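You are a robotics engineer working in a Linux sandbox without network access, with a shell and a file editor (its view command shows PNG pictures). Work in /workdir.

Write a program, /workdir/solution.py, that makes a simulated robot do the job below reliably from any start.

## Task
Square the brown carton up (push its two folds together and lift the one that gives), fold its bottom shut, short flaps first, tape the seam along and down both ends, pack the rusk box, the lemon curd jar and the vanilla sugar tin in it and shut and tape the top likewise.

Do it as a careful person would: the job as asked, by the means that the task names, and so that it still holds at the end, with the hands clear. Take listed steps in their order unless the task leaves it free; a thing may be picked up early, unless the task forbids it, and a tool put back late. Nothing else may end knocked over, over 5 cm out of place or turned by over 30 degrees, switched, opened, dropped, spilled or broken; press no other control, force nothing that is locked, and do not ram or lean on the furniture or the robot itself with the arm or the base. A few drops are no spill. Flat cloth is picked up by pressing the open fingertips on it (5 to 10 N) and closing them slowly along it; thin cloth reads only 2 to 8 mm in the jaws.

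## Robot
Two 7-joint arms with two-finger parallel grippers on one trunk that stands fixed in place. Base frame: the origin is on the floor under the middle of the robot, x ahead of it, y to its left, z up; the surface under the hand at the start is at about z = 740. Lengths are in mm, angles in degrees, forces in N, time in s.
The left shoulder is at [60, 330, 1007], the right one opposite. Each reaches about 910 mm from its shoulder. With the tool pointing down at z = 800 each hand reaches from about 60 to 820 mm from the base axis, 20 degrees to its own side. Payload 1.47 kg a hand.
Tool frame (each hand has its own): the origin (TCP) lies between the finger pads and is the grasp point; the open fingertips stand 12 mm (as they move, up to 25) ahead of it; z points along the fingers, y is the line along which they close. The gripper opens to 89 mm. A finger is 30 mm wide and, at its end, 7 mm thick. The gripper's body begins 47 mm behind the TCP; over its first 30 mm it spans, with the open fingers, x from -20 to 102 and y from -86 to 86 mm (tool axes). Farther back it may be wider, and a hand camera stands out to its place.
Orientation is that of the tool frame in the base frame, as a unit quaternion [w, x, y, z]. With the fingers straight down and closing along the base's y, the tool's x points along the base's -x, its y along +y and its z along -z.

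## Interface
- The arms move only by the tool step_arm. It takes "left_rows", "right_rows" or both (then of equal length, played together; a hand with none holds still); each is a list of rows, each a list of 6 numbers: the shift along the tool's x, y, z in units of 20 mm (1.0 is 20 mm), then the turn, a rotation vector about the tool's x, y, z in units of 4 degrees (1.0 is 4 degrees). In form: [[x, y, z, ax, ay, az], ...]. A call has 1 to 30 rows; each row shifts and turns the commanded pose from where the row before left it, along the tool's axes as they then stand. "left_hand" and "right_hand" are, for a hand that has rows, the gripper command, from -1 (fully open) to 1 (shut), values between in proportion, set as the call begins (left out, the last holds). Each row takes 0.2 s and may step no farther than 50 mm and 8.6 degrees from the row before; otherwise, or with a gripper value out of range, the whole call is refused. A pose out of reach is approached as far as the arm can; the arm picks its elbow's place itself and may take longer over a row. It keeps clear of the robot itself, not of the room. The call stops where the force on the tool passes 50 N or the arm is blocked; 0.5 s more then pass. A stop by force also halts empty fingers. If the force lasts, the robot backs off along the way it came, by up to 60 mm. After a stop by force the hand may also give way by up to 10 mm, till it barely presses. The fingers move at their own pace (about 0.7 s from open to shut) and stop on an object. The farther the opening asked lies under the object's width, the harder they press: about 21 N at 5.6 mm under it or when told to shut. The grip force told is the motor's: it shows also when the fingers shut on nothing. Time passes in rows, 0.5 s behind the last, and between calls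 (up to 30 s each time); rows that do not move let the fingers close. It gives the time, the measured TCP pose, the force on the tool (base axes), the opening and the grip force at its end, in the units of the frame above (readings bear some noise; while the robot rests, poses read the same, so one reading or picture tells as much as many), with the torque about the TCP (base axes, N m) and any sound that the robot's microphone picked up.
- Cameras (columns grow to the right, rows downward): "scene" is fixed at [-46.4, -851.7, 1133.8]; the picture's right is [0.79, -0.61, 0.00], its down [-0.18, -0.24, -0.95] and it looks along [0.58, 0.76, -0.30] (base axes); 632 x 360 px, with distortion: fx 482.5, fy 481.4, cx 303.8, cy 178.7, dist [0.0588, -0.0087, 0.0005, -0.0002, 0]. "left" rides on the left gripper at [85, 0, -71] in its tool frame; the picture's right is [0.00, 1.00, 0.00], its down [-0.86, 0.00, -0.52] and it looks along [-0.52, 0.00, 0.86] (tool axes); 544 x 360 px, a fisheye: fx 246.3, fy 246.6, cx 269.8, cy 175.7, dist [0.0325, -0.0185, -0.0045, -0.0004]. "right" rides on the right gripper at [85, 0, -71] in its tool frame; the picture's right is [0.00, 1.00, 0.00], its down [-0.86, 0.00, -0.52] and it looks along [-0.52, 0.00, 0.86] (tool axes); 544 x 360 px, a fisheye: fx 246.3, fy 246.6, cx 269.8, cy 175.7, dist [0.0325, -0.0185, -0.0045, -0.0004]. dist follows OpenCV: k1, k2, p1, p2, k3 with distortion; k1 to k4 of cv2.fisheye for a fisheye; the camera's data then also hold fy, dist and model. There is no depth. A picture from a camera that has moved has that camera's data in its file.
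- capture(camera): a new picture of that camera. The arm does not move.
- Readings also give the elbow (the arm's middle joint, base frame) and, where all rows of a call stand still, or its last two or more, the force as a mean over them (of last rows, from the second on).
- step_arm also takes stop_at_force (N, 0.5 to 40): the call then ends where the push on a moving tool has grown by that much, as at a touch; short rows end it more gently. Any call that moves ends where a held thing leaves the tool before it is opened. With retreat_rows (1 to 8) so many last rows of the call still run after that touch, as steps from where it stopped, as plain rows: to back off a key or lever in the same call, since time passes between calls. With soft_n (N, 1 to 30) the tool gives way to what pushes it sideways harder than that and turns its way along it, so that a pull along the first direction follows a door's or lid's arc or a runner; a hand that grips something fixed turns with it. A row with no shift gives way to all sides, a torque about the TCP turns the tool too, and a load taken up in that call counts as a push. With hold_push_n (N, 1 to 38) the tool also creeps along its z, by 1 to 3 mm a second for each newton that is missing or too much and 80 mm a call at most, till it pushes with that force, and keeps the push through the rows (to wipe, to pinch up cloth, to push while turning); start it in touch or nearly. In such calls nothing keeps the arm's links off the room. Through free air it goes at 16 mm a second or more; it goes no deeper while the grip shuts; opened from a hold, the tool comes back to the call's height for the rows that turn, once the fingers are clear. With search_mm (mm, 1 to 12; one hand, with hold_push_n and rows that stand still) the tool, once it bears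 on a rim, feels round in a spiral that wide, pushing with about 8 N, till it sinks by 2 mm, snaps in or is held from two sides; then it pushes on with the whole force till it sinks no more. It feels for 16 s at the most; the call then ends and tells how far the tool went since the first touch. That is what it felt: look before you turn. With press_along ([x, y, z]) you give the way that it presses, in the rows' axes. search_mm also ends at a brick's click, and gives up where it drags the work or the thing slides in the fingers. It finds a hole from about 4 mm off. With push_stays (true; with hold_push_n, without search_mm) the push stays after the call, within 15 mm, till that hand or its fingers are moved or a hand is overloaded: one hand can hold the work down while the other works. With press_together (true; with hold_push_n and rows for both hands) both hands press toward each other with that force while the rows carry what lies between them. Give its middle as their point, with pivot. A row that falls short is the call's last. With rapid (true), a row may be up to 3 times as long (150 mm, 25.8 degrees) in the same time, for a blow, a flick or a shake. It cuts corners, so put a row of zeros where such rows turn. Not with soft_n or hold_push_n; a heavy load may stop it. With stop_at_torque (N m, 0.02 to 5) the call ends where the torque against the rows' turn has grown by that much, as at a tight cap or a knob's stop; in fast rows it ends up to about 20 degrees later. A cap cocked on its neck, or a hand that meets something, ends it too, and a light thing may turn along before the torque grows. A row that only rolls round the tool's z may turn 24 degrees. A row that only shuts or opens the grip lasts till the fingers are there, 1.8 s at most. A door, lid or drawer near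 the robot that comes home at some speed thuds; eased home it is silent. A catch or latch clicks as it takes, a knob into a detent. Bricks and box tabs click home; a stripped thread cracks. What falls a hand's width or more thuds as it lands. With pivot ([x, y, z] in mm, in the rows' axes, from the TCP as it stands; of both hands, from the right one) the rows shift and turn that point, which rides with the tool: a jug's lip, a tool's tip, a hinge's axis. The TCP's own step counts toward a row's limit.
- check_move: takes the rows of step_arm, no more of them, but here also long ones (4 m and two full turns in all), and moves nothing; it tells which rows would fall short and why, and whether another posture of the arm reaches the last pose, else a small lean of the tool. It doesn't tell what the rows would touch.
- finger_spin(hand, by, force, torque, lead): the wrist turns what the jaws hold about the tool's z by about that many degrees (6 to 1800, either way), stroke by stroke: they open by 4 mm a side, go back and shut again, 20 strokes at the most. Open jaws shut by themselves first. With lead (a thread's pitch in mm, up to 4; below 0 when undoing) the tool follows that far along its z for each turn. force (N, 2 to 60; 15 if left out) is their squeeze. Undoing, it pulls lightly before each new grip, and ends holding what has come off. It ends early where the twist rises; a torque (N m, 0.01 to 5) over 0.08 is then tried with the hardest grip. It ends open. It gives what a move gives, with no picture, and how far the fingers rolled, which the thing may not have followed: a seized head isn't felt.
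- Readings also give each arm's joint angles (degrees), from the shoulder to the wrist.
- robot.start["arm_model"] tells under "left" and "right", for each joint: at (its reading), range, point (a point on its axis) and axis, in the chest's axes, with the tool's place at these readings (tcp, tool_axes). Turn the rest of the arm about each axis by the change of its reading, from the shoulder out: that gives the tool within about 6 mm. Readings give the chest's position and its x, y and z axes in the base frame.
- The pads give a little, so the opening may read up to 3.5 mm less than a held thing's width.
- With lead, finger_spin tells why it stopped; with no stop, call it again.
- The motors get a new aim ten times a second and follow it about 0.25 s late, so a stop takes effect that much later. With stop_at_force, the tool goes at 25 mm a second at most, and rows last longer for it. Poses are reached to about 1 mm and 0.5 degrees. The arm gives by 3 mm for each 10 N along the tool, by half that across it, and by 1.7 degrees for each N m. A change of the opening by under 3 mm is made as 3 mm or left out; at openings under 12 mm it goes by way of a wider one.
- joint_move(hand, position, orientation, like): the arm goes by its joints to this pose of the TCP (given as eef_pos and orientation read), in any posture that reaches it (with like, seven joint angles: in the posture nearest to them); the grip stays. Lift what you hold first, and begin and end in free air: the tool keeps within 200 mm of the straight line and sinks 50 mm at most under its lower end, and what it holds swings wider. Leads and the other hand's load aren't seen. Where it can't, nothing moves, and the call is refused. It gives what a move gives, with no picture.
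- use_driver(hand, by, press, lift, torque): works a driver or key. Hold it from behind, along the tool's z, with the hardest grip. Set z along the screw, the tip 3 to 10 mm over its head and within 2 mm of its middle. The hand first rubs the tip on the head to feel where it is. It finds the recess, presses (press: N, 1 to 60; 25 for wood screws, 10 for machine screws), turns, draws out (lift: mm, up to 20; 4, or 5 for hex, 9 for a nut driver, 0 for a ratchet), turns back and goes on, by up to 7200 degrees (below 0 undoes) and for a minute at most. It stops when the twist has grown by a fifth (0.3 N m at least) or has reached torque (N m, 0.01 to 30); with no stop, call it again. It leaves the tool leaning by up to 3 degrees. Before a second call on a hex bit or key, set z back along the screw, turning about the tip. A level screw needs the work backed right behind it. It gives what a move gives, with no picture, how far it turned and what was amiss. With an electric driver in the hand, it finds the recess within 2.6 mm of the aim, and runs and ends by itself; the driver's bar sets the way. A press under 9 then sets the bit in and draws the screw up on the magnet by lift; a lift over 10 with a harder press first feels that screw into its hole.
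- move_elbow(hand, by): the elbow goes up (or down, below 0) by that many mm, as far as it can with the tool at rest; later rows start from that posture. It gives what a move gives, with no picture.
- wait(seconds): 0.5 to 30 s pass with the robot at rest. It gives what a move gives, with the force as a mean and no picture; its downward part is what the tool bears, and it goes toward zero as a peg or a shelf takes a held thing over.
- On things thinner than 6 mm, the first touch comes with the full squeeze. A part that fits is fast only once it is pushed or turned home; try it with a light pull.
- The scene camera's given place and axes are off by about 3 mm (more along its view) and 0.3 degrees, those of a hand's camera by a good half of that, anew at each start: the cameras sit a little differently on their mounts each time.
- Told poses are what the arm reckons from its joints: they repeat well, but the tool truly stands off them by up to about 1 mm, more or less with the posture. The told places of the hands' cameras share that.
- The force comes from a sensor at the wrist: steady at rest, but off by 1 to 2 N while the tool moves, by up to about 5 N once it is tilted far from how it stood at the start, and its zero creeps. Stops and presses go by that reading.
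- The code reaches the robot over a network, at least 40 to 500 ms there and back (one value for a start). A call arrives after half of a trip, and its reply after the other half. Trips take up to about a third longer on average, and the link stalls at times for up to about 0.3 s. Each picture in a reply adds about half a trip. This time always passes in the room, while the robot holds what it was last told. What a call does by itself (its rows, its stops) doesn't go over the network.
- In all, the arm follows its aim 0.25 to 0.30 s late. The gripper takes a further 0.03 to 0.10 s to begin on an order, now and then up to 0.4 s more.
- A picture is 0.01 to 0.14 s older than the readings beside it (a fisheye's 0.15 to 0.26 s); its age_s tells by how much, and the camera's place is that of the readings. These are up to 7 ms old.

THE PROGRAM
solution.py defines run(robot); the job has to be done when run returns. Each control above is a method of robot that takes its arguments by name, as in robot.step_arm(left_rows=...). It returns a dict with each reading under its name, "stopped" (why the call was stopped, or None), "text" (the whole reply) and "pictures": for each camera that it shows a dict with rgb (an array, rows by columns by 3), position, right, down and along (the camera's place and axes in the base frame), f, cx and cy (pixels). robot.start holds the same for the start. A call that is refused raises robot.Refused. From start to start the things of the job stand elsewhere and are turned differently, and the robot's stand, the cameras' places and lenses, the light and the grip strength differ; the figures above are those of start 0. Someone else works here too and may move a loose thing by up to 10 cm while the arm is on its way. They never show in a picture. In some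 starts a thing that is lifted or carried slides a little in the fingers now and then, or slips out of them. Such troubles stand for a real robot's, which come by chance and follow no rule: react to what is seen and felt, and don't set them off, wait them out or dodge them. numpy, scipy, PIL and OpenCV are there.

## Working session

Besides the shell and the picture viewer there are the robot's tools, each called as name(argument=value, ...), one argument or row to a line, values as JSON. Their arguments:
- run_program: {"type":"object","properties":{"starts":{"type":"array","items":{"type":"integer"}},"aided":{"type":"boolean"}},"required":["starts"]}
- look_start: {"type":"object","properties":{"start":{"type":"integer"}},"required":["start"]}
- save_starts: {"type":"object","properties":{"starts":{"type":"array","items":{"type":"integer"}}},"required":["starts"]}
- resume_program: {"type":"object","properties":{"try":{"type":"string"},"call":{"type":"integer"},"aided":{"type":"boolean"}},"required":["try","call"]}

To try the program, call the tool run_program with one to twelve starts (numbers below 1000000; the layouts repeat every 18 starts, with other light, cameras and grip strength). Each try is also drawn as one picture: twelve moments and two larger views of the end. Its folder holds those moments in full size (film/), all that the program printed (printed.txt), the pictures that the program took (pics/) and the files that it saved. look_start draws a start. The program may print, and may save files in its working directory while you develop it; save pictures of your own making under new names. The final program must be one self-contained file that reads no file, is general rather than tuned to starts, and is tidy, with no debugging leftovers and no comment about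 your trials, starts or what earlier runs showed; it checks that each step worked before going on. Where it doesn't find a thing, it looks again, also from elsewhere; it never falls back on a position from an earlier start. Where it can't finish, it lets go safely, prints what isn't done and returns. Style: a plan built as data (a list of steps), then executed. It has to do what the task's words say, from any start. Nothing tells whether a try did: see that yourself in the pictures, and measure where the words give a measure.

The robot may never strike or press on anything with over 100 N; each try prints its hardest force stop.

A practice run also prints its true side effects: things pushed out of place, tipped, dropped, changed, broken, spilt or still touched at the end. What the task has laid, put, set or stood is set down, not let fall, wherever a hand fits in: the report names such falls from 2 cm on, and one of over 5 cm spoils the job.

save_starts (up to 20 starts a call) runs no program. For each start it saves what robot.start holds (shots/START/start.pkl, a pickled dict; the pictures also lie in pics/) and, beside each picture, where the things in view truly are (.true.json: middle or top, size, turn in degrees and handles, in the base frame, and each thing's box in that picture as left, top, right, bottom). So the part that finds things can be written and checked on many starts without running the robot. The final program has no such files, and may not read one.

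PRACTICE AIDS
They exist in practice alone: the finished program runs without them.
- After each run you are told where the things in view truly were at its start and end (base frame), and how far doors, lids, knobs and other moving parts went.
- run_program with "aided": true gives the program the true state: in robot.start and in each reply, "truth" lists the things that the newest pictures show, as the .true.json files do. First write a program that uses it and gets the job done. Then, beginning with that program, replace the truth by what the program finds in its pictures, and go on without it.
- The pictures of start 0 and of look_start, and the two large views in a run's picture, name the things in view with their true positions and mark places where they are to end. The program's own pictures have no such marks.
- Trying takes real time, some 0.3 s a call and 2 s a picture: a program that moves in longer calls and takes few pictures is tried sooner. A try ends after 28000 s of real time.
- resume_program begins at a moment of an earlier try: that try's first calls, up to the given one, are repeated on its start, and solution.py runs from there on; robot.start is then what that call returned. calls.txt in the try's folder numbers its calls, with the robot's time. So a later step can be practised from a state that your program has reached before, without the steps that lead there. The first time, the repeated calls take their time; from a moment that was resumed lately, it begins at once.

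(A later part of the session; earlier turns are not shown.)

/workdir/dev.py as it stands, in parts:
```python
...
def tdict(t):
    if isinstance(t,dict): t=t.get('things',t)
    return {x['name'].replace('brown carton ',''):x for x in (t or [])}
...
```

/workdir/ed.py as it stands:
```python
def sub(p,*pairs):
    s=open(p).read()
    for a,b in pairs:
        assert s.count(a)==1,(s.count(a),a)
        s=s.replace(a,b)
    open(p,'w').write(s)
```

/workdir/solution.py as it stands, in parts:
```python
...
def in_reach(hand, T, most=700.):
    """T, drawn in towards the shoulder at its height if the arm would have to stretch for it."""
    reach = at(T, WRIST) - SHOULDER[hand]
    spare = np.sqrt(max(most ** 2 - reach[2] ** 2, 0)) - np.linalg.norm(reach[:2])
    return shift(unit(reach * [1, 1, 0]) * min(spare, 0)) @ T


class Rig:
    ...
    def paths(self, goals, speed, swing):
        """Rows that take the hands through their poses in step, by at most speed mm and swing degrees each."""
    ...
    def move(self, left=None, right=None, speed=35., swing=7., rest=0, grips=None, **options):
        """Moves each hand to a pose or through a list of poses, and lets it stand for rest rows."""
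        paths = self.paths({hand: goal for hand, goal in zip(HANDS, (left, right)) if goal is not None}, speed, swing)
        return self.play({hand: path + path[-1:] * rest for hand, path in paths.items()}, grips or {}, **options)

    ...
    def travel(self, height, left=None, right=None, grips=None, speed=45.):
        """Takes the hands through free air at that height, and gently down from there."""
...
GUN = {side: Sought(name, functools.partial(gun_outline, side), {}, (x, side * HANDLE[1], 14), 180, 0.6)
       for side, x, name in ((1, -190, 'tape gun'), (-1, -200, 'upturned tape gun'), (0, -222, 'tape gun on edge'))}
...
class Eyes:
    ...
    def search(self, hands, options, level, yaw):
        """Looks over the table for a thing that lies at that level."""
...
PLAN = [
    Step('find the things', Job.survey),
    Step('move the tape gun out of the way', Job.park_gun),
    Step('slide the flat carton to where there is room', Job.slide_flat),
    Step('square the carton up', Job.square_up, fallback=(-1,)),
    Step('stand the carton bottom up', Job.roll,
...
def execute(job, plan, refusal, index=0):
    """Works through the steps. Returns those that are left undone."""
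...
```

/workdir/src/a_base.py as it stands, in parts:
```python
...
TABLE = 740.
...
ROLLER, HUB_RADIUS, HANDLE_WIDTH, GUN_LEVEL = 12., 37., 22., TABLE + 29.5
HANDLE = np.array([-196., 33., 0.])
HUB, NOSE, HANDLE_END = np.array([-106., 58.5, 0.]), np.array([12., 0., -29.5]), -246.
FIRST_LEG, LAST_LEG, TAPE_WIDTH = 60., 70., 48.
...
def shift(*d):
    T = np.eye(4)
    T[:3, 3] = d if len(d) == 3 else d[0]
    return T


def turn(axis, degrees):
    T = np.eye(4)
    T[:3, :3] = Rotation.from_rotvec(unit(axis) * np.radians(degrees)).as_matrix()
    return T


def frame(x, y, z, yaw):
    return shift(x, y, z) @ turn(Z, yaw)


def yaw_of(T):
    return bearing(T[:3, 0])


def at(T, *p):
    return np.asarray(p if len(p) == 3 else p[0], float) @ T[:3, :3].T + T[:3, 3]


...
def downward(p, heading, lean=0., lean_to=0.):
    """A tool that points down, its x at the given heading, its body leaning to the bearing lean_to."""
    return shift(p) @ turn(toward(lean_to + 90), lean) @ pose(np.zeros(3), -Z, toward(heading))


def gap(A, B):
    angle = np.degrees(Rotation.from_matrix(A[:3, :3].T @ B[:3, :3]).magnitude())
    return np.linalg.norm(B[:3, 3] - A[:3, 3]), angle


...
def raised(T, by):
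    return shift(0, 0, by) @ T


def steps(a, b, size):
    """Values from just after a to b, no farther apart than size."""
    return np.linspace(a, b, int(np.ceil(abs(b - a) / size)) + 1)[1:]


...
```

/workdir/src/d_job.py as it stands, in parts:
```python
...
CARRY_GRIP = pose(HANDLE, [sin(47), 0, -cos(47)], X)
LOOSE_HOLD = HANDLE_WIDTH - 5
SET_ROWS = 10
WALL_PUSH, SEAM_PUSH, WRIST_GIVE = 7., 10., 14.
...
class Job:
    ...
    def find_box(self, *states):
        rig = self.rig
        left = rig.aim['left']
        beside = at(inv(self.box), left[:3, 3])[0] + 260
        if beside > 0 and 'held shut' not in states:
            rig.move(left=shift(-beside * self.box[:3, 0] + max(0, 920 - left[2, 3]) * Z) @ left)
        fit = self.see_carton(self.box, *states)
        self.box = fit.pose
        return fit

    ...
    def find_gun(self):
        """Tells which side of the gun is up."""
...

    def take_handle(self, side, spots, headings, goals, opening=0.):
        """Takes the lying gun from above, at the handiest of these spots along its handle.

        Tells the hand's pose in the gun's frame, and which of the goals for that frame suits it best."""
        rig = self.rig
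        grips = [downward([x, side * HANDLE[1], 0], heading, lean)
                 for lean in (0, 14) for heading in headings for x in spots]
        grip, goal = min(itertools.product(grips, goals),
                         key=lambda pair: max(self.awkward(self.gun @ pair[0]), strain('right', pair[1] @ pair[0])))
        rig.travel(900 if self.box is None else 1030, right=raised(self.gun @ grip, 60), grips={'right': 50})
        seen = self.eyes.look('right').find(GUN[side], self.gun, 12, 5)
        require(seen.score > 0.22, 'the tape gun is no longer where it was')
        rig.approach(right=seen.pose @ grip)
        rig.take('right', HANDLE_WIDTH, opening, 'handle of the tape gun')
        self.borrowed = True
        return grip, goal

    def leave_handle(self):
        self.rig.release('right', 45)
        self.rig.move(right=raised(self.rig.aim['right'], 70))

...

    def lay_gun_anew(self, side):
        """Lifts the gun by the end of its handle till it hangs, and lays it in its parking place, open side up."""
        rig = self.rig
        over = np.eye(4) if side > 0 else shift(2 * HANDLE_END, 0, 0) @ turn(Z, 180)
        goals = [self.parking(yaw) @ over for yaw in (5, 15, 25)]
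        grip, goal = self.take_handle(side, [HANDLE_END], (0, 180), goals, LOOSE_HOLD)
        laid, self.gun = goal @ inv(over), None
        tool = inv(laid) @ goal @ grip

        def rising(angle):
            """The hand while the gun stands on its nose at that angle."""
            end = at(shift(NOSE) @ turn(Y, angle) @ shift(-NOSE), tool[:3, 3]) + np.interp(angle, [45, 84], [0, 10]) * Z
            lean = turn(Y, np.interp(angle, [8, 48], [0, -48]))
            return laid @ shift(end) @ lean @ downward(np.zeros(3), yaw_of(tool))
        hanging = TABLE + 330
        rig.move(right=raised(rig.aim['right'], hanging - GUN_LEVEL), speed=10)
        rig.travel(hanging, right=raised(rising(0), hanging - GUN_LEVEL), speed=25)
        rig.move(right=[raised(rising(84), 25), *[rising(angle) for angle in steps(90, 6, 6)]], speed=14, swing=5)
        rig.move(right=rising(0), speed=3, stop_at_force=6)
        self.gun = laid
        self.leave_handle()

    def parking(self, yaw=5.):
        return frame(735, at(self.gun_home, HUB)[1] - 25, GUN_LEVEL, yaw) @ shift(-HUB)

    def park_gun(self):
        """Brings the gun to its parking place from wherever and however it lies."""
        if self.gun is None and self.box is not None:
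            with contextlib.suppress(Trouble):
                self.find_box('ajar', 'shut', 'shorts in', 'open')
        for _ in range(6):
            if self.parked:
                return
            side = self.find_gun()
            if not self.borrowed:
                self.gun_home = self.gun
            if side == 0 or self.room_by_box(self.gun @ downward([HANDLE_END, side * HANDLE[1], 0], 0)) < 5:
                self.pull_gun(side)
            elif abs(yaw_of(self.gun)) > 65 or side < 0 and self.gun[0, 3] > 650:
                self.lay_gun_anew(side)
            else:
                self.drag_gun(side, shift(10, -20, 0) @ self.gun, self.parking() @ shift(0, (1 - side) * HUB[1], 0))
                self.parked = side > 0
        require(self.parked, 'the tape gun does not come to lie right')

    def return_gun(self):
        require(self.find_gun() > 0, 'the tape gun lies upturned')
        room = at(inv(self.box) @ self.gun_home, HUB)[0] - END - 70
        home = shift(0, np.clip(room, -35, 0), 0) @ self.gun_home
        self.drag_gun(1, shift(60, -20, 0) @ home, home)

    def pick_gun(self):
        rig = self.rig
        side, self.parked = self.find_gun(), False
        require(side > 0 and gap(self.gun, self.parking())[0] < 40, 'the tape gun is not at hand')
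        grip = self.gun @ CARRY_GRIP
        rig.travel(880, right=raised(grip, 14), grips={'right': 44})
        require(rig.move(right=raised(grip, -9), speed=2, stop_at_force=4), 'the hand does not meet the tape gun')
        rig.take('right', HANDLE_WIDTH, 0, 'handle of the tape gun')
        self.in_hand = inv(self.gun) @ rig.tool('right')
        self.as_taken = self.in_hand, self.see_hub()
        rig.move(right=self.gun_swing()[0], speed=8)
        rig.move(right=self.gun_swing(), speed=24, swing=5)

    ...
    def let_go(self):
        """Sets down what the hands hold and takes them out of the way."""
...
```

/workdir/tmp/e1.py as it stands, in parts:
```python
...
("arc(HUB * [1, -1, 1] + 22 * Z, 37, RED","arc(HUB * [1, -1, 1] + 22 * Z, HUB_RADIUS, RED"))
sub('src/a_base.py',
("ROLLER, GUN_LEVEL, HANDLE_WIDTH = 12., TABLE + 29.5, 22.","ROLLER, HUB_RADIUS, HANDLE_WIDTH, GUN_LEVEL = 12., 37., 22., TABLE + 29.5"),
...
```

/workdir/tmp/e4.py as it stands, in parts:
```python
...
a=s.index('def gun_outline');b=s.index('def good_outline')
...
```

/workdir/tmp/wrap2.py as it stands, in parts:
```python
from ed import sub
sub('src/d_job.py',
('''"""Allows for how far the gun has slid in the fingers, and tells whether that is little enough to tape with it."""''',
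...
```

resume_program(
  try="080_start2005",
  call=16,
  aided=true,
)

```text
start 2005: the program ran to its end; ended at 89 s after 51 calls; force stops 0; side effects: none; picture: runs/081_start2005/film.png
truly, at the start (base frame, mm): brown carton middle [426.0, -73.0, 742.0], turned -110.0 degrees; rusk box middle [342.0, 162.0, 770.0], turned 156.0 degrees; brown carton inside top [384.0, -57.0, 818.0], turned -110.0 degrees; lemon curd jar middle [392.0, 238.0, 772.0], turned 153.0 degrees; vanilla sugar tin middle [415.0, 327.0, 770.0], turned 153.0 degrees; brown carton left wall middle [438.0, -40.0, 748.0], turned to 2.0 degrees (shut 90.0, open 0.0); brown carton left top flap middle [518.0, -69.0, 748.0], turned to 0.0 degrees (shut 90.0, open 0.0); brown carton front top flap middle [509.0, -103.0, 742.0], turned to 0.0 degrees (shut 90.0, open 0.0); brown carton left bottom flap middle [359.0, -10.0, 748.0], turned to 0.0 degrees (shut 90.0, open 0.0); brown carton back wall middle [374.0, -213.0, 751.0], turned to 178.0 degrees (shut 90.0, open 0.0); brown carton front bottom flap middle [343.0, -42.0, 742.0], turned to 0.0 degrees (shut 90.0, open 0.0); brown carton back top flap middle [458.0, -244.0, 751.0], turned to 0.0 degrees (shut 90.0, open 0.0); brown carton back bottom flap middle [291.0, -182.0, 751.0], turned to 0.0 degrees (shut 90.0, open 0.0); gift board middle [383.0, 242.0, 745.0], turned 153.0 degrees; red tape gun middle [424.0, -430.0, 769.0], turned -1.0 degrees; carton leaflet middle [762.0, 159.0, 873.0], turned -89.0 degrees
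truly, at the end (base frame, mm): brown carton middle [426.0, -73.0, 742.0], turned -110.0 degrees; rusk box middle [342.0, 162.0, 770.0], turned 156.0 degrees; brown carton inside top [384.0, -57.0, 818.0], turned -110.0 degrees; lemon curd jar middle [392.0, 238.0, 772.0], turned 153.0 degrees; vanilla sugar tin middle [415.0, 327.0, 770.0], turned 153.0 degrees; red tape gun middle [542.0, -609.0, 770.0], turned -165.0 degrees; checked napkin middle [525.0, -696.0, 754.0], its own corners [[562.0, -661.0, 740.0], [624.0, -751.0, 741.0], [538.0, -792.0, 741.0], [379.0, -603.0, 740.0]], 28% lying open; gift board middle [383.0, 242.0, 745.0], turned 153.0 degrees; brown carton right top flap middle [442.0, -276.0, 744.0], turned to -0.0 degrees (shut 90.0, open 0.0); brown carton back top flap middle [458.0, -244.0, 751.0], turned to 0.0 degrees (shut 90.0, open 0.0); carton leaflet middle [762.0, 159.0, 873.0], turned -89.0 degrees; brown carton left bottom flap middle [359.0, -10.0, 748.0], turned to 0.0 degrees (shut 90.0, open 0.0); brown carton back wall middle [374.0, -213.0, 751.0], turned to 178.0 degrees (shut 90.0, open 0.0)
truly, parts that move: brown carton left wall turns from 90 (shut) to 0 (open) degrees: 2 at the start, 2 to 2 on the way, 2 at the end; brown carton left top flap turns from 90 (shut) to 0 (open) degrees: 0 at the start, 0 to 0 on the way, 0 at the end; brown carton front top flap turns from 90 (shut) to 0 (open) degrees: 0 at the start, 0 to 0 on the way, 0 at the end; brown carton left bottom flap turns from 90 (shut) to 0 (open) degrees: 0 at the start, 0 to 0 on the way, 0 at the end; brown carton back wall turns from 90 (shut) to 0 (open) degrees: 178 at the start, 178 to 178 on the way, 178 at the end; brown carton front bottom flap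 turns from 90 (shut) to 0 (open) degrees: 0 at the start, 0 to 0 on the way, 0 at the end; brown carton back top flap turns from 90 (shut) to 0 (open) degrees: 0 at the start, 0 to 0 on the way, 0 at the end; brown carton back bottom flap turns from 90 (shut) to 0 (open) degrees: 0 at the start, 0 to 0 on the way, 0 at the end
10/31 [ 596. -481.  867.] F[ 0.4  0.2 -2.9] M[-0.16, 0.19, 0.01] f11.7 z[   0.    0. -100.] | [693.0, -456.0, 828.0] 5.0 25 
20/31 [ 596. -481.  963.] F[ 0.4  0.  -4.2] M[-0.13, 0.51, -0.01] f11.4 z[  -0.    0. -100.] | [687.0, -456.0, 907.0] 5.0 36 
30/31 [ 595. -481. 1060.] F[ 0.3  0.1 -4.3] M[-0.15, 0.51, -0.01] f11.2 z[  -0.    0. -100.] | [686.0, -456.0, 1004.0] 5.0 36 
40/31 [ 596. -482. 1069.] F[ 0.2  0.1 -4.4] M[-0.15, 0.5, -0.01] f11.5 z[  -0.    0. -100.] | [687.0, -457.0, 1013.0] 5.0 36 
10/25 [ 606. -516. 1070.] F[ 0.3  0.3 -4. ] M[0.24, 0.33, -0.01] f11.8 z[   0.    1. -100.] | [670.0, -587.0, 1013.0] -59.0 36 
20/25 [ 619. -554. 1070.] F[ 0.3  0.5 -4. ] M[0.36, -0.18, 0.0] f11.2 z[   1.   -0. -100.] | [573.0, -637.0, 1014.0] -129.0 36 
30/25 [ 624. -573. 1070.] F[ 0.1  0.2 -4.3] M[0.17, -0.41, 0.0] f11.2 z[   0.   -0. -100.] | [538.0, -614.0, 1013.0] -165.0 36 
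10/48 [ 756. -537. 1052.] F[-0.2 -0.2 -3.4] M[0.12, -0.28, 0.02] f11.6 z[ 41.  11. -90.] | [702.0, -570.0, 961.0] -165.0 61 
20/48 [ 875. -505. 1022.] F[-0.1  0.5 -4. ] M[0.05, -0.09, -0.06] f11.0 z[ 71.  19. -68.] | [858.0, -527.0, 914.0] -169.0 84 
30/48 [ 760. -536.  987.] F[ 0.6  0.1 10.2] M[0.76, 0.4, -0.03] f22.8 z[ 72.  20. -66.] | [730.0, -543.0, 884.0] 151.0 78 
40/48 [ 669. -559.  894.] F[ 0.2  1.4 -1.2] M[0.27, 0.2, -0.21] f17.2 z[ 42.  13. -90.] | [593.0, -590.0, 848.0] -171.0 37 
50/48 [ 627. -569.  797.] F[ 0.1  0.5 -2.5] M[0.09, 0.01, -0.03] f11.4 z[   1.    0. -100.] | [543.0, -610.0, 791.0] -165.0 9 
end [ 623. -570.  839.] F[ 0.2  0.1 -0.3] M[-0.01, 0.04, -0.01] f0.0 z[  -0.    0. -100.] | [542.0, -609.0, 770.0] -165.0 2
```

```bash
cd /workdir && cp keep/job_076.py solution.py
```

```text
(no output)
```

```bash
cd /workdir
python - <<'E'
from ed import sub
sub('src/a_base.py',("np.array([12., 0., -29.5]), -246.","np.array([12., 0., -29.5]), -260."))
sub('src/d_job.py',
("and lays it in its parking place, open side up.","and lays it by its parking place, open side up."),
("goals = [self.parking(yaw) @ over for yaw in (5, 15, 25)]","goals = [shift(-100, 0, 0) @ self.parking(yaw) @ over for yaw in (5, 15, 25)]"),
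("rig.move(right=raised(rig.aim['right'], hanging - GUN_LEVEL), speed=10)","rig.move(right=in_reach('right', raised(rig.aim['right'], hanging - GUN_LEVEL)), speed=10)"))
E
./build.sh
cat > tmp/fliptest2.py <<'E'
import sys; sys.path.insert(0,'/workdir')
from dev import *
import inspect,textwrap
ns=dict(J.__dict__);exec(textwrap.dedent(inspect.getsource(J.Job.lay_gun_anew)).replace('side > 0','side < 0').replace('shift(-100, 0, 0)','shift(-100, 66, 0)'),ns)
def run(robot):
    job=J.Job(robot);rig=job.rig;log=open('log.txt','w',buffering=1)
    take=rig.take
    def logged(*a):
        take(*a);print(f" grip{a[2]:.0f}:{rig.reading['right_finger_force']}",end='')
    rig.take=logged
    def truth():
        T=tdict(robot.capture(camera='scene').get('truth'))
        if 'red tape gun' not in T: T=tdict(robot.capture(camera='right').get('truth'))
        g=T.get('red tape gun',{});return g.get('centre'),g.get('yaw'),g.get('tilt')
    def show(tag): print(' |',tag,*truth())
    job.gun=job.eyes.search(['right'],[GUN[1]],GUN_LEVEL,0).pose
    job.park_gun();show('parked')
    play=rig.play
    def traced(paths,grips,**o):
        try: return play(paths,grips,**o)
        finally:
            r=rig.reading;h='right'
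            if rig.holds: print(f"{np.array(r[h+'_eef_pos']).round()} F{np.array(r[h+'_force'])} M{[round(x,2) for x in r[h+'_ft_torque']]} f{r[h+'_finger_force']} q{np.array(r[h+'_joint angles']).round()}",'|',*truth(),file=log)
    rig.play=traced
    try: job.find_gun();ns['lay_gun_anew'](job,1)
    except Trouble as e: print('TROUBLE',e);job.let_go()
    show('upturned');job.parked=False;job.gun=job.parking()
    print('undone',len(J.execute(job,[J.PLAN[1]],robot.Refused)),end='');show('righted')
E
cp tmp/fliptest2.py solution.py
```

```text
(no output)
```

run_program(
  starts=[2002,2005,2001],
  aided=true,
)

```text
start 2002: the program ran to its end; ended at 206 s after 90 calls; force stops 0; side effects: none; picture: runs/082_start2002/film.png
truly, at the start (base frame, mm): brown carton middle [508.0, -181.0, 742.0], turned -66.0 degrees; rusk box middle [490.0, 55.0, 770.0], turned 127.0 degrees; brown carton inside top [467.0, -199.0, 818.0], turned -66.0 degrees; lemon curd jar middle [571.0, 96.0, 772.0], turned 124.0 degrees; vanilla sugar tin middle [635.0, 163.0, 770.0], turned 124.0 degrees; gift board middle [565.0, 105.0, 745.0], turned 124.0 degrees; brown carton left bottom flap middle [416.0, -183.0, 748.0], turned to 0.0 degrees (shut 90.0, open 0.0); brown carton front bottom flap middle [427.0, -217.0, 742.0], turned to 0.0 degrees (shut 90.0, open 0.0); brown carton left wall middle [494.0, -149.0, 748.0], turned to 2.0 degrees (shut 90.0, open 0.0); brown carton left top flap middle [572.0, -115.0, 748.0], turned to 0.0 degrees (shut 90.0, open 0.0); brown carton back bottom flap middle [487.0, -354.0, 751.0], turned to 0.0 degrees (shut 90.0, open 0.0); brown carton front top flap middle [590.0, -146.0, 742.0], turned to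 0.0 degrees (shut 90.0, open 0.0); brown carton back wall middle [568.0, -319.0, 751.0], turned to 178.0 degrees (shut 90.0, open 0.0); brown carton right bottom flap middle [504.0, -385.0, 744.0], turned to -0.0 degrees (shut 90.0, open 0.0); brown carton back top flap middle [649.0, -283.0, 751.0], turned to 0.0 degrees (shut 90.0, open 0.0); carton leaflet middle [919.0, -12.0, 873.0], turned -107.0 degrees
truly, at the end (base frame, mm): brown carton middle [508.0, -181.0, 742.0], turned -66.0 degrees; rusk box middle [490.0, 55.0, 770.0], turned 127.0 degrees; lemon curd jar middle [571.0, 96.0, 772.0], turned 124.0 degrees; vanilla sugar tin middle [635.0, 163.0, 770.0], turned 124.0 degrees; red tape gun middle [697.0, -620.0, 769.0], turned 5.0 degrees; checked napkin middle [683.0, -856.0, 756.0], its own corners [[740.0, -816.0, 741.0], [788.0, -921.0, 741.0], [690.0, -956.0, 741.0], [542.0, -735.0, 741.0]], 31% lying open; brown carton right bottom flap middle [504.0, -385.0, 744.0], turned to -0.0 degrees (shut 90.0, open 0.0); brown carton right wall middle [582.0, -351.0, 744.0], turned to 2.0 degrees (shut 90.0, open 0.0); brown carton back bottom flap middle [487.0, -354.0, 751.0], turned to 0.0 degrees (shut 90.0, open 0.0); brown carton right top flap middle [660.0, -317.0, 744.0], turned to -0.0 degrees (shut 90.0, open 0.0); brown carton back wall middle [568.0, -319.0, 751.0], turned to 178.0 degrees (shut 90.0, open 0.0); brown carton back top flap middle [649.0, -283.0, 751.0], turned to 0.0 degrees (shut 90.0, open 0.0)
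truly, parts that move: brown carton left bottom flap turns from 90 (shut) to 0 (open) degrees: 0 at the start, 0 to 0 on the way, 0 at the end; brown carton front bottom flap turns from 90 (shut) to 0 (open) degrees: 0 at the start, 0 to 0 on the way, 0 at the end; brown carton left wall turns from 90 (shut) to 0 (open) degrees: 2 at the start, 2 to 2 on the way, 2 at the end; brown carton left top flap turns from 90 (shut) to 0 (open) degrees: 0 at the start, 0 to 0 on the way, 0 at the end; brown carton back bottom flap turns from 90 (shut) to 0 (open) degrees: 0 at the start, 0 to 0 on the way, 0 at the end; brown carton front top flap turns from 90 (shut) to 0 (open) degrees: 0 at the start, 0 to 0 on the way, 0 at the end; brown carton back wall turns from 90 (shut) to 0 (open) degrees: 178 at the start, 178 to 178 on the way, 178 at the end; brown carton right bottom flap turns from 90 (shut) to 0 (open) degrees: -0 at the start, -0 to -0 on the way, -0 at the end
 grip0:27.8 | parked [696.0, -620.0, 769.0] 6.0 0
 grip17:16.8 | upturned [592.0, -658.0, 767.0] 5.0 176
 grip17:18.9Could not move the tape gun out of the way: the right hand lost what it held.
 grip0:27.9undone 0 | righted [697.0, -620.0, 769.0] 5.0 0

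start 2005: the program ran to its end; ended at 306 s after 198 calls; force stops 0; side effects: none; picture: runs/082_start2005/film.png
truly, at the start (base frame, mm): brown carton middle [426.0, -73.0, 742.0], turned -110.0 degrees; rusk box middle [342.0, 162.0, 770.0], turned 156.0 degrees; brown carton inside top [384.0, -57.0, 818.0], turned -110.0 degrees; lemon curd jar middle [392.0, 238.0, 772.0], turned 153.0 degrees; vanilla sugar tin middle [415.0, 327.0, 770.0], turned 153.0 degrees; brown carton left wall middle [438.0, -40.0, 748.0], turned to 2.0 degrees (shut 90.0, open 0.0); brown carton left top flap middle [518.0, -69.0, 748.0], turned to 0.0 degrees (shut 90.0, open 0.0); brown carton front top flap middle [509.0, -103.0, 742.0], turned to 0.0 degrees (shut 90.0, open 0.0); brown carton left bottom flap middle [359.0, -10.0, 748.0], turned to 0.0 degrees (shut 90.0, open 0.0); brown carton back wall middle [374.0, -213.0, 751.0], turned to 178.0 degrees (shut 90.0, open 0.0); brown carton front bottom flap middle [343.0, -42.0, 742.0], turned to 0.0 degrees (shut 90.0, open 0.0); brown carton back top flap middle [458.0, -244.0, 751.0], turned to 0.0 degrees (shut 90.0, open 0.0); brown carton back bottom flap middle [291.0, -182.0, 751.0], turned to 0.0 degrees (shut 90.0, open 0.0); gift board middle [383.0, 242.0, 745.0], turned 153.0 degrees; red tape gun middle [424.0, -430.0, 769.0], turned -1.0 degrees; carton leaflet middle [762.0, 159.0, 873.0], turned -89.0 degrees
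truly, at the end (base frame, mm): brown carton middle [426.0, -73.0, 742.0], turned -110.0 degrees; rusk box middle [342.0, 162.0, 770.0], turned 156.0 degrees; brown carton inside top [384.0, -57.0, 818.0], turned -110.0 degrees; lemon curd jar middle [392.0, 238.0, 772.0], turned 153.0 degrees; vanilla sugar tin middle [415.0, 327.0, 770.0], turned 153.0 degrees; checked napkin middle [525.0, -694.0, 758.0], its own corners [[562.0, -661.0, 741.0], [621.0, -752.0, 741.0], [537.0, -791.0, 741.0], [395.0, -585.0, 741.0]], 28% lying open; brown carton right top flap middle [442.0, -276.0, 744.0], turned to -0.0 degrees (shut 90.0, open 0.0); brown carton back top flap middle [458.0, -244.0, 751.0], turned to 0.0 degrees (shut 90.0, open 0.0); gift board middle [383.0, 242.0, 745.0], turned 153.0 degrees; brown carton back wall middle [374.0, -213.0, 751.0], turned to 178.0 degrees (shut 90.0, open 0.0); brown carton back bottom flap middle [291.0, -182.0, 751.0], turned to 0.0 degrees (shut 90.0, open 0.0)
truly, parts that move: brown carton left wall turns from 90 (shut) to 0 (open) degrees: 2 at the start, 2 to 2 on the way, 2 at the end; brown carton left top flap turns from 90 (shut) to 0 (open) degrees: 0 at the start, 0 to 0 on the way, 0 at the end; brown carton front top flap turns from 90 (shut) to 0 (open) degrees: 0 at the start, 0 to 0 on the way, 0 at the end; brown carton left bottom flap turns from 90 (shut) to 0 (open) degrees: 0 at the start, 0 to 0 on the way, 0 at the end; brown carton back wall turns from 90 (shut) to 0 (open) degrees: 178 at the start, 178 to 178 on the way, 178 at the end; brown carton front bottom flap turns from 90 (shut) to 0 (open) degrees: 0 at the start, 0 to 0 on the way, 0 at the end; brown carton back top flap turns from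 90 (shut) to 0 (open) degrees: 0 at the start, 0 to 0 on the way, 0 at the end; brown carton back bottom flap turns from 90 (shut) to 0 (open) degrees: 0 at the start, 0 to 0 on the way, 0 at the end
 grip0:22.8 | parked [696.0, -457.0, 769.0] 5.0 0
 grip17:11.0TROUBLE the right hand lost what it held
 | upturned None None None
Could not move the tape gun out of the way: the tape gun is nowhere to be seen.
Could not move the tape gun out of the way: the tape gun is nowhere to be seen.
Could not move the tape gun out of the way: the tape gun is nowhere to be seen.
Could not move the tape gun out of the way: the tape gun is nowhere to be seen.
Could not move the tape gun out of the way: the tape gun is nowhere to be seen.
undone 1 | righted None None None

start 2001: the program ran to its end; ended at 104 s after 52 calls; force stops 0; side effects: none; picture: runs/082_start2001/film.png
truly, at the start (base frame, mm): brown carton middle [421.0, -54.0, 742.0], turned -94.0 degrees; rusk box middle [457.0, 310.0, 770.0], turned -50.0 degrees; brown carton inside top [376.0, -51.0, 818.0], turned -94.0 degrees; lemon curd jar middle [379.0, 264.0, 772.0], turned -53.0 degrees; vanilla sugar tin middle [319.0, 193.0, 770.0], turned -53.0 degrees; gift board middle [385.0, 256.0, 745.0], turned -53.0 degrees; brown carton left wall middle [423.0, -19.0, 748.0], turned to 2.0 degrees (shut 90.0, open 0.0); brown carton left bottom flap middle [338.0, -13.0, 748.0], turned to 0.0 degrees (shut 90.0, open 0.0); brown carton front bottom flap middle [332.0, -48.0, 742.0], turned to 0.0 degrees (shut 90.0, open 0.0); brown carton left top flap middle [508.0, -25.0, 748.0], turned to 0.0 degrees (shut 90.0, open 0.0); brown carton front top flap middle [509.0, -60.0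, 742.0], turned to 0.0 degrees (shut 90.0, open 0.0); brown carton back wall middle [411.0, -204.0, 751.0], turned to 178.0 degrees (shut 90.0, open 0.0); brown carton back bottom flap middle [322.0, -198.0, 751.0], turned to 0.0 degrees (shut 90.0, open 0.0); carton leaflet middle [736.0, 146.0, 873.0], turned -97.0 degrees; brown carton back top flap middle [499.0, -209.0, 751.0], turned to 0.0 degrees (shut 90.0, open 0.0)
truly, at the end (base frame, mm): brown carton middle [421.0, -54.0, 742.0], turned -94.0 degrees; rusk box middle [457.0, 310.0, 770.0], turned -50.0 degrees; brown carton inside top [376.0, -51.0, 818.0], turned -94.0 degrees; lemon curd jar middle [379.0, 264.0, 772.0], turned -53.0 degrees; vanilla sugar tin middle [319.0, 193.0, 770.0], turned -53.0 degrees; red tape gun middle [699.0, -473.0, 769.0], turned 5.0 degrees; checked napkin middle [525.0, -694.0, 758.0], its own corners [[562.0, -661.0, 741.0], [621.0, -752.0, 741.0], [537.0, -791.0, 741.0], [395.0, -585.0, 741.0]], 28% lying open; brown carton right top flap middle [493.0, -244.0, 744.0], turned to -0.0 degrees (shut 90.0, open 0.0); brown carton back top flap middle [499.0, -209.0, 751.0], turned to 0.0 degrees (shut 90.0, open 0.0); brown carton right wall middle [408.0, -239.0, 744.0], turned to 2.0 degrees (shut 90.0, open 0.0); gift board middle [385.0, 256.0, 745.0], turned -53.0 degrees; brown carton back wall middle [411.0, -204.0, 751.0], turned to 178.0 degrees (shut 90.0, open 0.0); brown carton back bottom flap middle [322.0, -198.0, 751.0], turned to 0.0 degrees (shut 90.0, open 0.0)
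truly, parts that move: brown carton left wall turns from 90 (shut) to 0 (open) degrees: 2 at the start, 2 to 2 on the way, 2 at the end; brown carton left bottom flap turns from 90 (shut) to 0 (open) degrees: 0 at the start, 0 to 0 on the way, 0 at the end; brown carton front bottom flap turns from 90 (shut) to 0 (open) degrees: 0 at the start, 0 to 0 on the way, 0 at the end; brown carton left top flap turns from 90 (shut) to 0 (open) degrees: 0 at the start, 0 to 0 on the way, 0 at the end; brown carton front top flap turns from 90 (shut) to 0 (open) degrees: 0 at the start, 0 to 0 on the way, 0 at the end; brown carton back wall turns from 90 (shut) to 0 (open) degrees: 178 at the start, 178 to 178 on the way, 178 at the end; brown carton back bottom flap turns from 90 (shut) to 0 (open) degrees: 0 at the start, 0 to 0 on the way, 0 at the end; brown carton back top flap turns from 90 (shut) to 0 (open) degrees: 0 at the start, 0 to 0 on the way, 0 at the end
 grip0:28.0 | parked [696.0, -471.0, 769.0] 5.0 0
 grip17:16.4TROUBLE the right hand lost what it held
 | upturned [572.0, -509.0, 769.0] -39.0 0
 grip0:28.0undone 0 | righted [699.0, -473.0, 769.0] 5.0 0
```

```bash
cd /workdir && cp keep/job_076.py solution.py; for s in 2002 2005 2001; do echo == $s; cat runs/082_start$s/log.txt | tr -s ' '; done
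```

```text
== 2002
[ 583. -644. 1069.] F[ 0.3 -0.1 -4.5] M[-0.08, 0.15, 0.0] f17.2 q[-27. 30. -6. 59. 3. 91. -38.] | [609.0, -626.0, 942.0] -17.0 88
[ 490. -646. 1071.] F[ 0. 0. -4.1] M[0.08, -0.09, 0.01] f17.1 q[ -9. 13. -31. 86. 6. 83. 134.] | [463.0, -665.0, 943.0] 173.0 88
[ 495. -648. 799.] F[0.9 1.1 1.1] M[0.06, -0.15, 0.16] f17.1 q[-12. 28. -26. 112. 17. 43. 127.] | [593.0, -657.0, 768.0] 5.0 178
[ 493. -649. 795.] F[-1.3 1.2 1.8] M[0.05, -0.18, 0.14] f16.7 q[-12. 29. -26. 112. 18. 43. 127.] | [592.0, -658.0, 767.0] 5.0 176
[ 473. -648. 1069.] F[ 0.1 0.2 -4.5] M[0.03, 0.25, 0.01] f18.8 q[-26. 9. -12. 90. 2. 82. -44.] | [521.0, -661.0, 939.0] 7.0 106
[ 484. -648. 1070.] F[-0.1 0.4 -4.8] M[-0.13, -0.2, -0.01] f16.9 q[-15. 11. -25. 87. 5. 82. 134.] | [442.0, -636.0, 938.0] -173.0 103
[ 639. -642. 769.] F[-0.3 0. -0.5] M[-0.06, 0.15, -0.01] f27.9 q[-25. 51. -4. 75. 4. 55. -35.] | [697.0, -620.0, 769.0] 5.0 0
== 2005
== 2001
[ 640. -496. 770.] F[-0.2 -0.2 -1.1] M[-0.1, 0.31, 0.0] f27.8 q[-32. 42. 20. 93. -18. 49. -10.] | [699.0, -473.0, 769.0] 5.0 0
```

```bash
cd /workdir
python - <<'E'
from ed import sub
import re
sub('src/a_base.py',("HUB, NOSE, HANDLE_END = np.array([-106., 58.5, 0.]), np.array([12., 0., -29.5]), -260.","HUB, NOSE = np.array([-106., 58.5, 0.]), np.array([12., 0., -29.5])"))
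s=open('src/d_job.py').read()
a=s.index('    def lay_gun_anew');b=s.index('    def parking')
s=s[:a]+'''    def turn_gun(self, side):
        """Lifts the gun round till its nose points ahead."""
        places = [self.parking(yaw, side, 100) for yaw in (5, 15, 25)]
        grip, place = self.take_handle(side, [-246], (0, 180), places)
        self.lay_gun_anew(place, grip)

    def flip_gun(self):
        """Takes the upturned gun aslant, so that the hand can swing its nose through beneath the handle."""
        self.take_handle(-1, [-256], [0], [self.gun], [-FLIP_LEAN])
        self.lay_gun_anew(self.parking(15, 1, 100), downward([-256, HANDLE[1], 0], 180))

    def lay_gun_anew(self, place, grip):
        """Lifts the gun, nose down, and lays it in that place, nose first, to end with that grip on it."""
        rig, held, self.gun = self.rig, self.rig.aim['right'], None

        def rising(angle):
            """The hand while the gun stands on its nose at that angle."""
            end = at(shift(NOSE) @ turn(Y, angle) @ shift(-NOSE), grip[:3, 3]) - angle / 3 * X
            lean = turn(Y, -np.interp(angle, [8, FLIP_LEAN], [0, FLIP_LEAN]))
            return place @ shift(end) @ lean @ downward(np.zeros(3), yaw_of(grip))
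        hanging = TABLE + 330
        rig.move(right=in_reach('right', downward([*held[:2, 3], hanging], yaw_of(held))), speed=10)
        rig.travel(hanging, right=raised(rising(0), hanging - GUN_LEVEL), speed=25)
        rig.move(right=[raised(rising(76), 35), *[rising(angle) for angle in steps(82, 6, 6)]], speed=14, swing=5)
        rig.move(right=rising(0), speed=3, stop_at_force=6)
        self.gun = place
        self.leave_handle()

'''+s[b:]
open('src/d_job.py','w').write(s)
sub('src/d_job.py',
("def take_handle(self, side, spots, headings, goals, opening=0.):","def take_handle(self, side, spots, headings, goals, leans=(0, 14)):"),
("for lean in (0, 14) for heading","for lean in leans for heading"),
("rig.take('right', HANDLE_WIDTH, opening,","rig.take('right', HANDLE_WIDTH, 0,"),
("LOOSE_HOLD = HANDLE_WIDTH - 5\n","FLIP_LEAN = 55.\n"),
("""    def parking(self, yaw=5.):
        return frame(735, at(self.gun_home, HUB)[1] - 25, GUN_LEVEL, yaw) @ shift(-HUB)
""","""    def parking(self, yaw=5., side=1, nearer=0.):
        return frame(735 - nearer, at(self.gun_home, HUB)[1] - 25, GUN_LEVEL, yaw) @ shift(-HUB * [1, side, 1])
"""),
("downward([HANDLE_END, side * HANDLE[1], 0], 0)","downward([-246, side * HANDLE[1], 0], 0)"),
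("""            elif abs(yaw_of(self.gun)) > 65 or side < 0 and self.gun[0, 3] > 650:
                self.lay_gun_anew(side)
""","""            elif abs(yaw_of(self.gun)) > 65:
                self.turn_gun(side)
            elif side < 0 and gap(self.gun, self.parking(side=-1))[0] < 40:
                self.flip_gun()
"""),
("self.parking() @ shift(0, (1 - side) * HUB[1], 0))","self.parking(side=side))"),
("        for _ in range(6):\n            if self.parked:","        for _ in range(8):\n            if self.parked:"))
E
./build.sh
cat > tmp/fliptest2.py <<'E'
import sys; sys.path.insert(0,'/workdir')
from dev import *
STEP=12
def run(robot):
    job=J.Job(robot);rig=job.rig;log=open('log.txt','w',buffering=1)
    take=rig.take
    def logged(*a):
        take(*a);print(f" grip:{rig.reading['right_finger_force']}",end='')
    rig.take=logged
    def truth():
        T=tdict(robot.capture(camera='scene').get('truth'))
        if 'red tape gun' not in T: T=tdict(robot.capture(camera='right').get('truth'))
        g=T.get('red tape gun',{});return g.get('centre'),g.get('yaw'),g.get('tilt')
    def show(tag): print(' |',tag,*truth())
    job.gun=job.eyes.search(['right'],[GUN[1]],GUN_LEVEL,0).pose
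    job.park_gun();show('parked')
    play=rig.play
    def one(paths,grips,**o):
        try: return play(paths,grips,**o)
        finally:
            r=rig.reading;h='right'
            print(f"{np.array(r[h+'_eef_pos']).round()} F{np.array(r[h+'_force'])} M{[round(x,2) for x in r[h+'_ft_torque']]} w{r[h+'_width']:.0f} q{np.array(r[h+'_joint angles']).round()[4:]}",'|',*truth(),file=log)
    def traced(paths,grips,**o):
        if not rig.holds: return play(paths,grips,**o)
        if o or not STEP: return one(paths,grips,**o)
        for k in range(0,len(paths['right']),STEP): one({'right':paths['right'][k:k+STEP]},grips)
        return False
    rig.play=traced
    try:
        job.find_gun();job.take_handle(1,[-256],[0],[job.gun],[-FLIP_LEAN]);job.lay_gun_anew(job.parking(15,-1,100),downward([-256,-HANDLE[1],0],180))
    except Trouble as e: print('TROUBLE',e);job.let_go()
    show('upturned');job.parked=False;print('--',file=log)
    print('undone',len(J.execute(job,[J.PLAN[1]],robot.Refused)),end='');show('righted')
E
cp tmp/fliptest2.py solution.py
```

```text
(no output)
```

run_program(
  starts=[2006,2001],
  aided=true,
)

```text
start 2006: the program ran to its end; ended at 251 s after 126 calls; force stops 0; side effects: none; picture: runs/083_start2006/film.png
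truly, at the start (base frame, mm): brown carton middle [498.0, -124.0, 742.0], turned -121.0 degrees; rusk box middle [620.0, 194.0, 770.0], turned -90.0 degrees; brown carton inside top [460.0, -100.0, 818.0], turned -121.0 degrees; lemon curd jar middle [531.0, 210.0, 772.0], turned -93.0 degrees; vanilla sugar tin middle [440.0, 195.0, 770.0], turned -93.0 degrees; brown carton front bottom flap middle [422.0, -77.0, 742.0], turned to 0.0 degrees (shut 90.0, open 0.0); brown carton left wall middle [516.0, -94.0, 748.0], turned to 2.0 degrees (shut 90.0, open 0.0); brown carton left bottom flap middle [444.0, -49.0, 748.0], turned to 0.0 degrees (shut 90.0, open 0.0); brown carton back wall middle [420.0, -252.0, 751.0], turned to 178.0 degrees (shut 90.0, open 0.0); brown carton back bottom flap middle [344.0, -205.0, 751.0], turned to 0.0 degrees (shut 90.0, open 0.0); brown carton front top flap middle [574.0, -170.0, 742.0], turned to 0.0 degrees (shut 90.0, open 0.0); brown carton left top flap middle [589.0, -138.0, 748.0], turned to 0.0 degrees (shut 90.0, open 0.0); brown carton back top flap middle [496.0, -298.0, 751.0], turned to 0.0 degrees (shut 90.0, open 0.0); gift board middle [530.0, 200.0, 745.0], turned -93.0 degrees; red tape gun middle [538.0, -469.0, 769.0], turned 8.0 degrees
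truly, at the end (base frame, mm): brown carton middle [498.0, -124.0, 742.0], turned -121.0 degrees; rusk box middle [620.0, 194.0, 770.0], turned -90.0 degrees; brown carton inside top [460.0, -100.0, 818.0], turned -121.0 degrees; lemon curd jar middle [531.0, 210.0, 772.0], turned -93.0 degrees; vanilla sugar tin middle [440.0, 195.0, 770.0], turned -93.0 degrees; red tape gun middle [697.0, -490.0, 769.0], turned 5.0 degrees; checked napkin middle [625.0, -744.0, 758.0], its own corners [[662.0, -711.0, 741.0], [721.0, -802.0, 741.0], [637.0, -841.0, 741.0], [495.0, -635.0, 741.0]], 28% lying open; brown carton right top flap middle [474.0, -326.0, 744.0], turned to -0.0 degrees (shut 90.0, open 0.0); brown carton back top flap middle [496.0, -298.0, 751.0], turned to 0.0 degrees (shut 90.0, open 0.0); gift board middle [530.0, 200.0, 745.0], turned -93.0 degrees; brown carton back wall middle [420.0, -252.0, 751.0], turned to 178.0 degrees (shut 90.0, open 0.0); brown carton front top flap middle [574.0, -170.0, 742.0], turned to 0.0 degrees (shut 90.0, open 0.0); brown carton left bottom flap middle [444.0, -49.0, 748.0], turned to 0.0 degrees (shut 90.0, open 0.0); brown carton left top flap middle [589.0, -138.0, 748.0], turned to 0.0 degrees (shut 90.0, open 0.0); brown carton front bottom flap middle [422.0, -77.0, 742.0], turned to 0.0 degrees (shut 90.0, open 0.0); brown carton left wall middle [516.0, -94.0, 748.0], turned to 2.0 degrees (shut 90.0, open 0.0)
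truly, parts that move: brown carton front bottom flap turns from 90 (shut) to 0 (open) degrees: 0 at the start, 0 to 0 on the way, 0 at the end; brown carton left wall turns from 90 (shut) to 0 (open) degrees: 2 at the start, 2 to 2 on the way, 2 at the end; brown carton left bottom flap turns from 90 (shut) to 0 (open) degrees: 0 at the start, 0 to 0 on the way, 0 at the end; brown carton back wall turns from 90 (shut) to 0 (open) degrees: 178 at the start, 178 to 178 on the way, 178 at the end; brown carton back bottom flap turns from 90 (shut) to 0 (open) degrees: 0 at the start, 0 to 0 on the way, 0 at the end; brown carton front top flap turns from 90 (shut) to 0 (open) degrees: 0 at the start, 0 to 0 on the way, 0 at the end; brown carton left top flap turns from 90 (shut) to 0 (open) degrees: 0 at the start, 0 to 0 on the way, 0 at the end; brown carton back top flap turns from 90 (shut) to 0 (open) degrees: 0 at the start, 0 to 0 on the way, 0 at the end
 grip:21.4 | parked [697.0, -488.0, 769.0] 5.0 0
 grip:20.4 | upturned [582.0, -484.0, 767.0] 15.0 176
 grip:21.1 grip:20.6 grip:21.0undone 0 | righted [697.0, -490.0, 769.0] 5.0 0

start 2001: the program ran to its end; ended at 209 s after 125 calls; force stops 0; side effects: none; picture: runs/083_start2001/film.png
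truly, at the start (base frame, mm): brown carton middle [421.0, -54.0, 742.0], turned -94.0 degrees; rusk box middle [457.0, 310.0, 770.0], turned -50.0 degrees; brown carton inside top [376.0, -51.0, 818.0], turned -94.0 degrees; lemon curd jar middle [379.0, 264.0, 772.0], turned -53.0 degrees; vanilla sugar tin middle [319.0, 193.0, 770.0], turned -53.0 degrees; gift board middle [385.0, 256.0, 745.0], turned -53.0 degrees; brown carton left wall middle [423.0, -19.0, 748.0], turned to 2.0 degrees (shut 90.0, open 0.0); brown carton left bottom flap middle [338.0, -13.0, 748.0], turned to 0.0 degrees (shut 90.0, open 0.0); brown carton front bottom flap middle [332.0, -48.0, 742.0], turned to 0.0 degrees (shut 90.0, open 0.0); brown carton left top flap middle [508.0, -25.0, 748.0], turned to 0.0 degrees (shut 90.0, open 0.0); brown carton front top flap middle [509.0, -60.0, 742.0], turned to 0.0 degrees (shut 90.0, open 0.0); brown carton back wall middle [411.0, -204.0, 751.0], turned to 178.0 degrees (shut 90.0, open 0.0); brown carton back bottom flap middle [322.0, -198.0, 751.0], turned to 0.0 degrees (shut 90.0, open 0.0); carton leaflet middle [736.0, 146.0, 873.0], turned -97.0 degrees; brown carton back top flap middle [499.0, -209.0, 751.0], turned to 0.0 degrees (shut 90.0, open 0.0)
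truly, at the end (base frame, mm): brown carton middle [421.0, -54.0, 742.0], turned -94.0 degrees; rusk box middle [457.0, 310.0, 770.0], turned -50.0 degrees; brown carton inside top [376.0, -51.0, 818.0], turned -94.0 degrees; lemon curd jar middle [379.0, 264.0, 772.0], turned -53.0 degrees; vanilla sugar tin middle [319.0, 193.0, 770.0], turned -53.0 degrees; red tape gun middle [696.0, -472.0, 769.0], turned 5.0 degrees; checked napkin middle [525.0, -694.0, 758.0], its own corners [[562.0, -661.0, 741.0], [621.0, -752.0, 741.0], [537.0, -791.0, 741.0], [395.0, -585.0, 741.0]], 28% lying open; gift board middle [385.0, 256.0, 745.0], turned -53.0 degrees; brown carton right top flap middle [493.0, -244.0, 744.0], turned to -0.0 degrees (shut 90.0, open 0.0); brown carton back top flap middle [499.0, -209.0, 751.0], turned to 0.0 degrees (shut 90.0, open 0.0); carton leaflet middle [736.0, 146.0, 873.0], turned -97.0 degrees; brown carton right wall middle [408.0, -239.0, 744.0], turned to 2.0 degrees (shut 90.0, open 0.0); brown carton left wall middle [423.0, -19.0, 748.0], turned to 2.0 degrees (shut 90.0, open 0.0); brown carton back wall middle [411.0, -204.0, 751.0], turned to 178.0 degrees (shut 90.0, open 0.0); brown carton left bottom flap middle [338.0, -13.0, 748.0], turned to 0.0 degrees (shut 90.0, open 0.0); brown carton left top flap middle [508.0, -25.0, 748.0], turned to 0.0 degrees (shut 90.0, open 0.0)
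truly, parts that move: brown carton left wall turns from 90 (shut) to 0 (open) degrees: 2 at the start, 2 to 2 on the way, 2 at the end; brown carton left bottom flap turns from 90 (shut) to 0 (open) degrees: 0 at the start, 0 to 0 on the way, 0 at the end; brown carton front bottom flap turns from 90 (shut) to 0 (open) degrees: 0 at the start, 0 to 0 on the way, 0 at the end; brown carton left top flap turns from 90 (shut) to 0 (open) degrees: 0 at the start, 0 to 0 on the way, 0 at the end; brown carton front top flap turns from 90 (shut) to 0 (open) degrees: 0 at the start, 0 to 0 on the way, 0 at the end; brown carton back wall turns from 90 (shut) to 0 (open) degrees: 178 at the start, 178 to 178 on the way, 178 at the end; brown carton back bottom flap turns from 90 (shut) to 0 (open) degrees: 0 at the start, 0 to 0 on the way, 0 at the end; brown carton back top flap turns from 90 (shut) to 0 (open) degrees: 0 at the start, 0 to 0 on the way, 0 at the end
 grip:28.0 | parked [697.0, -472.0, 769.0] 5.0 0
 grip:27.9 | upturned [576.0, -466.0, 767.0] 15.0 176
 grip:28.2 grip:28.1 grip:27.7undone 0 | righted [696.0, -472.0, 769.0] 5.0 0
```

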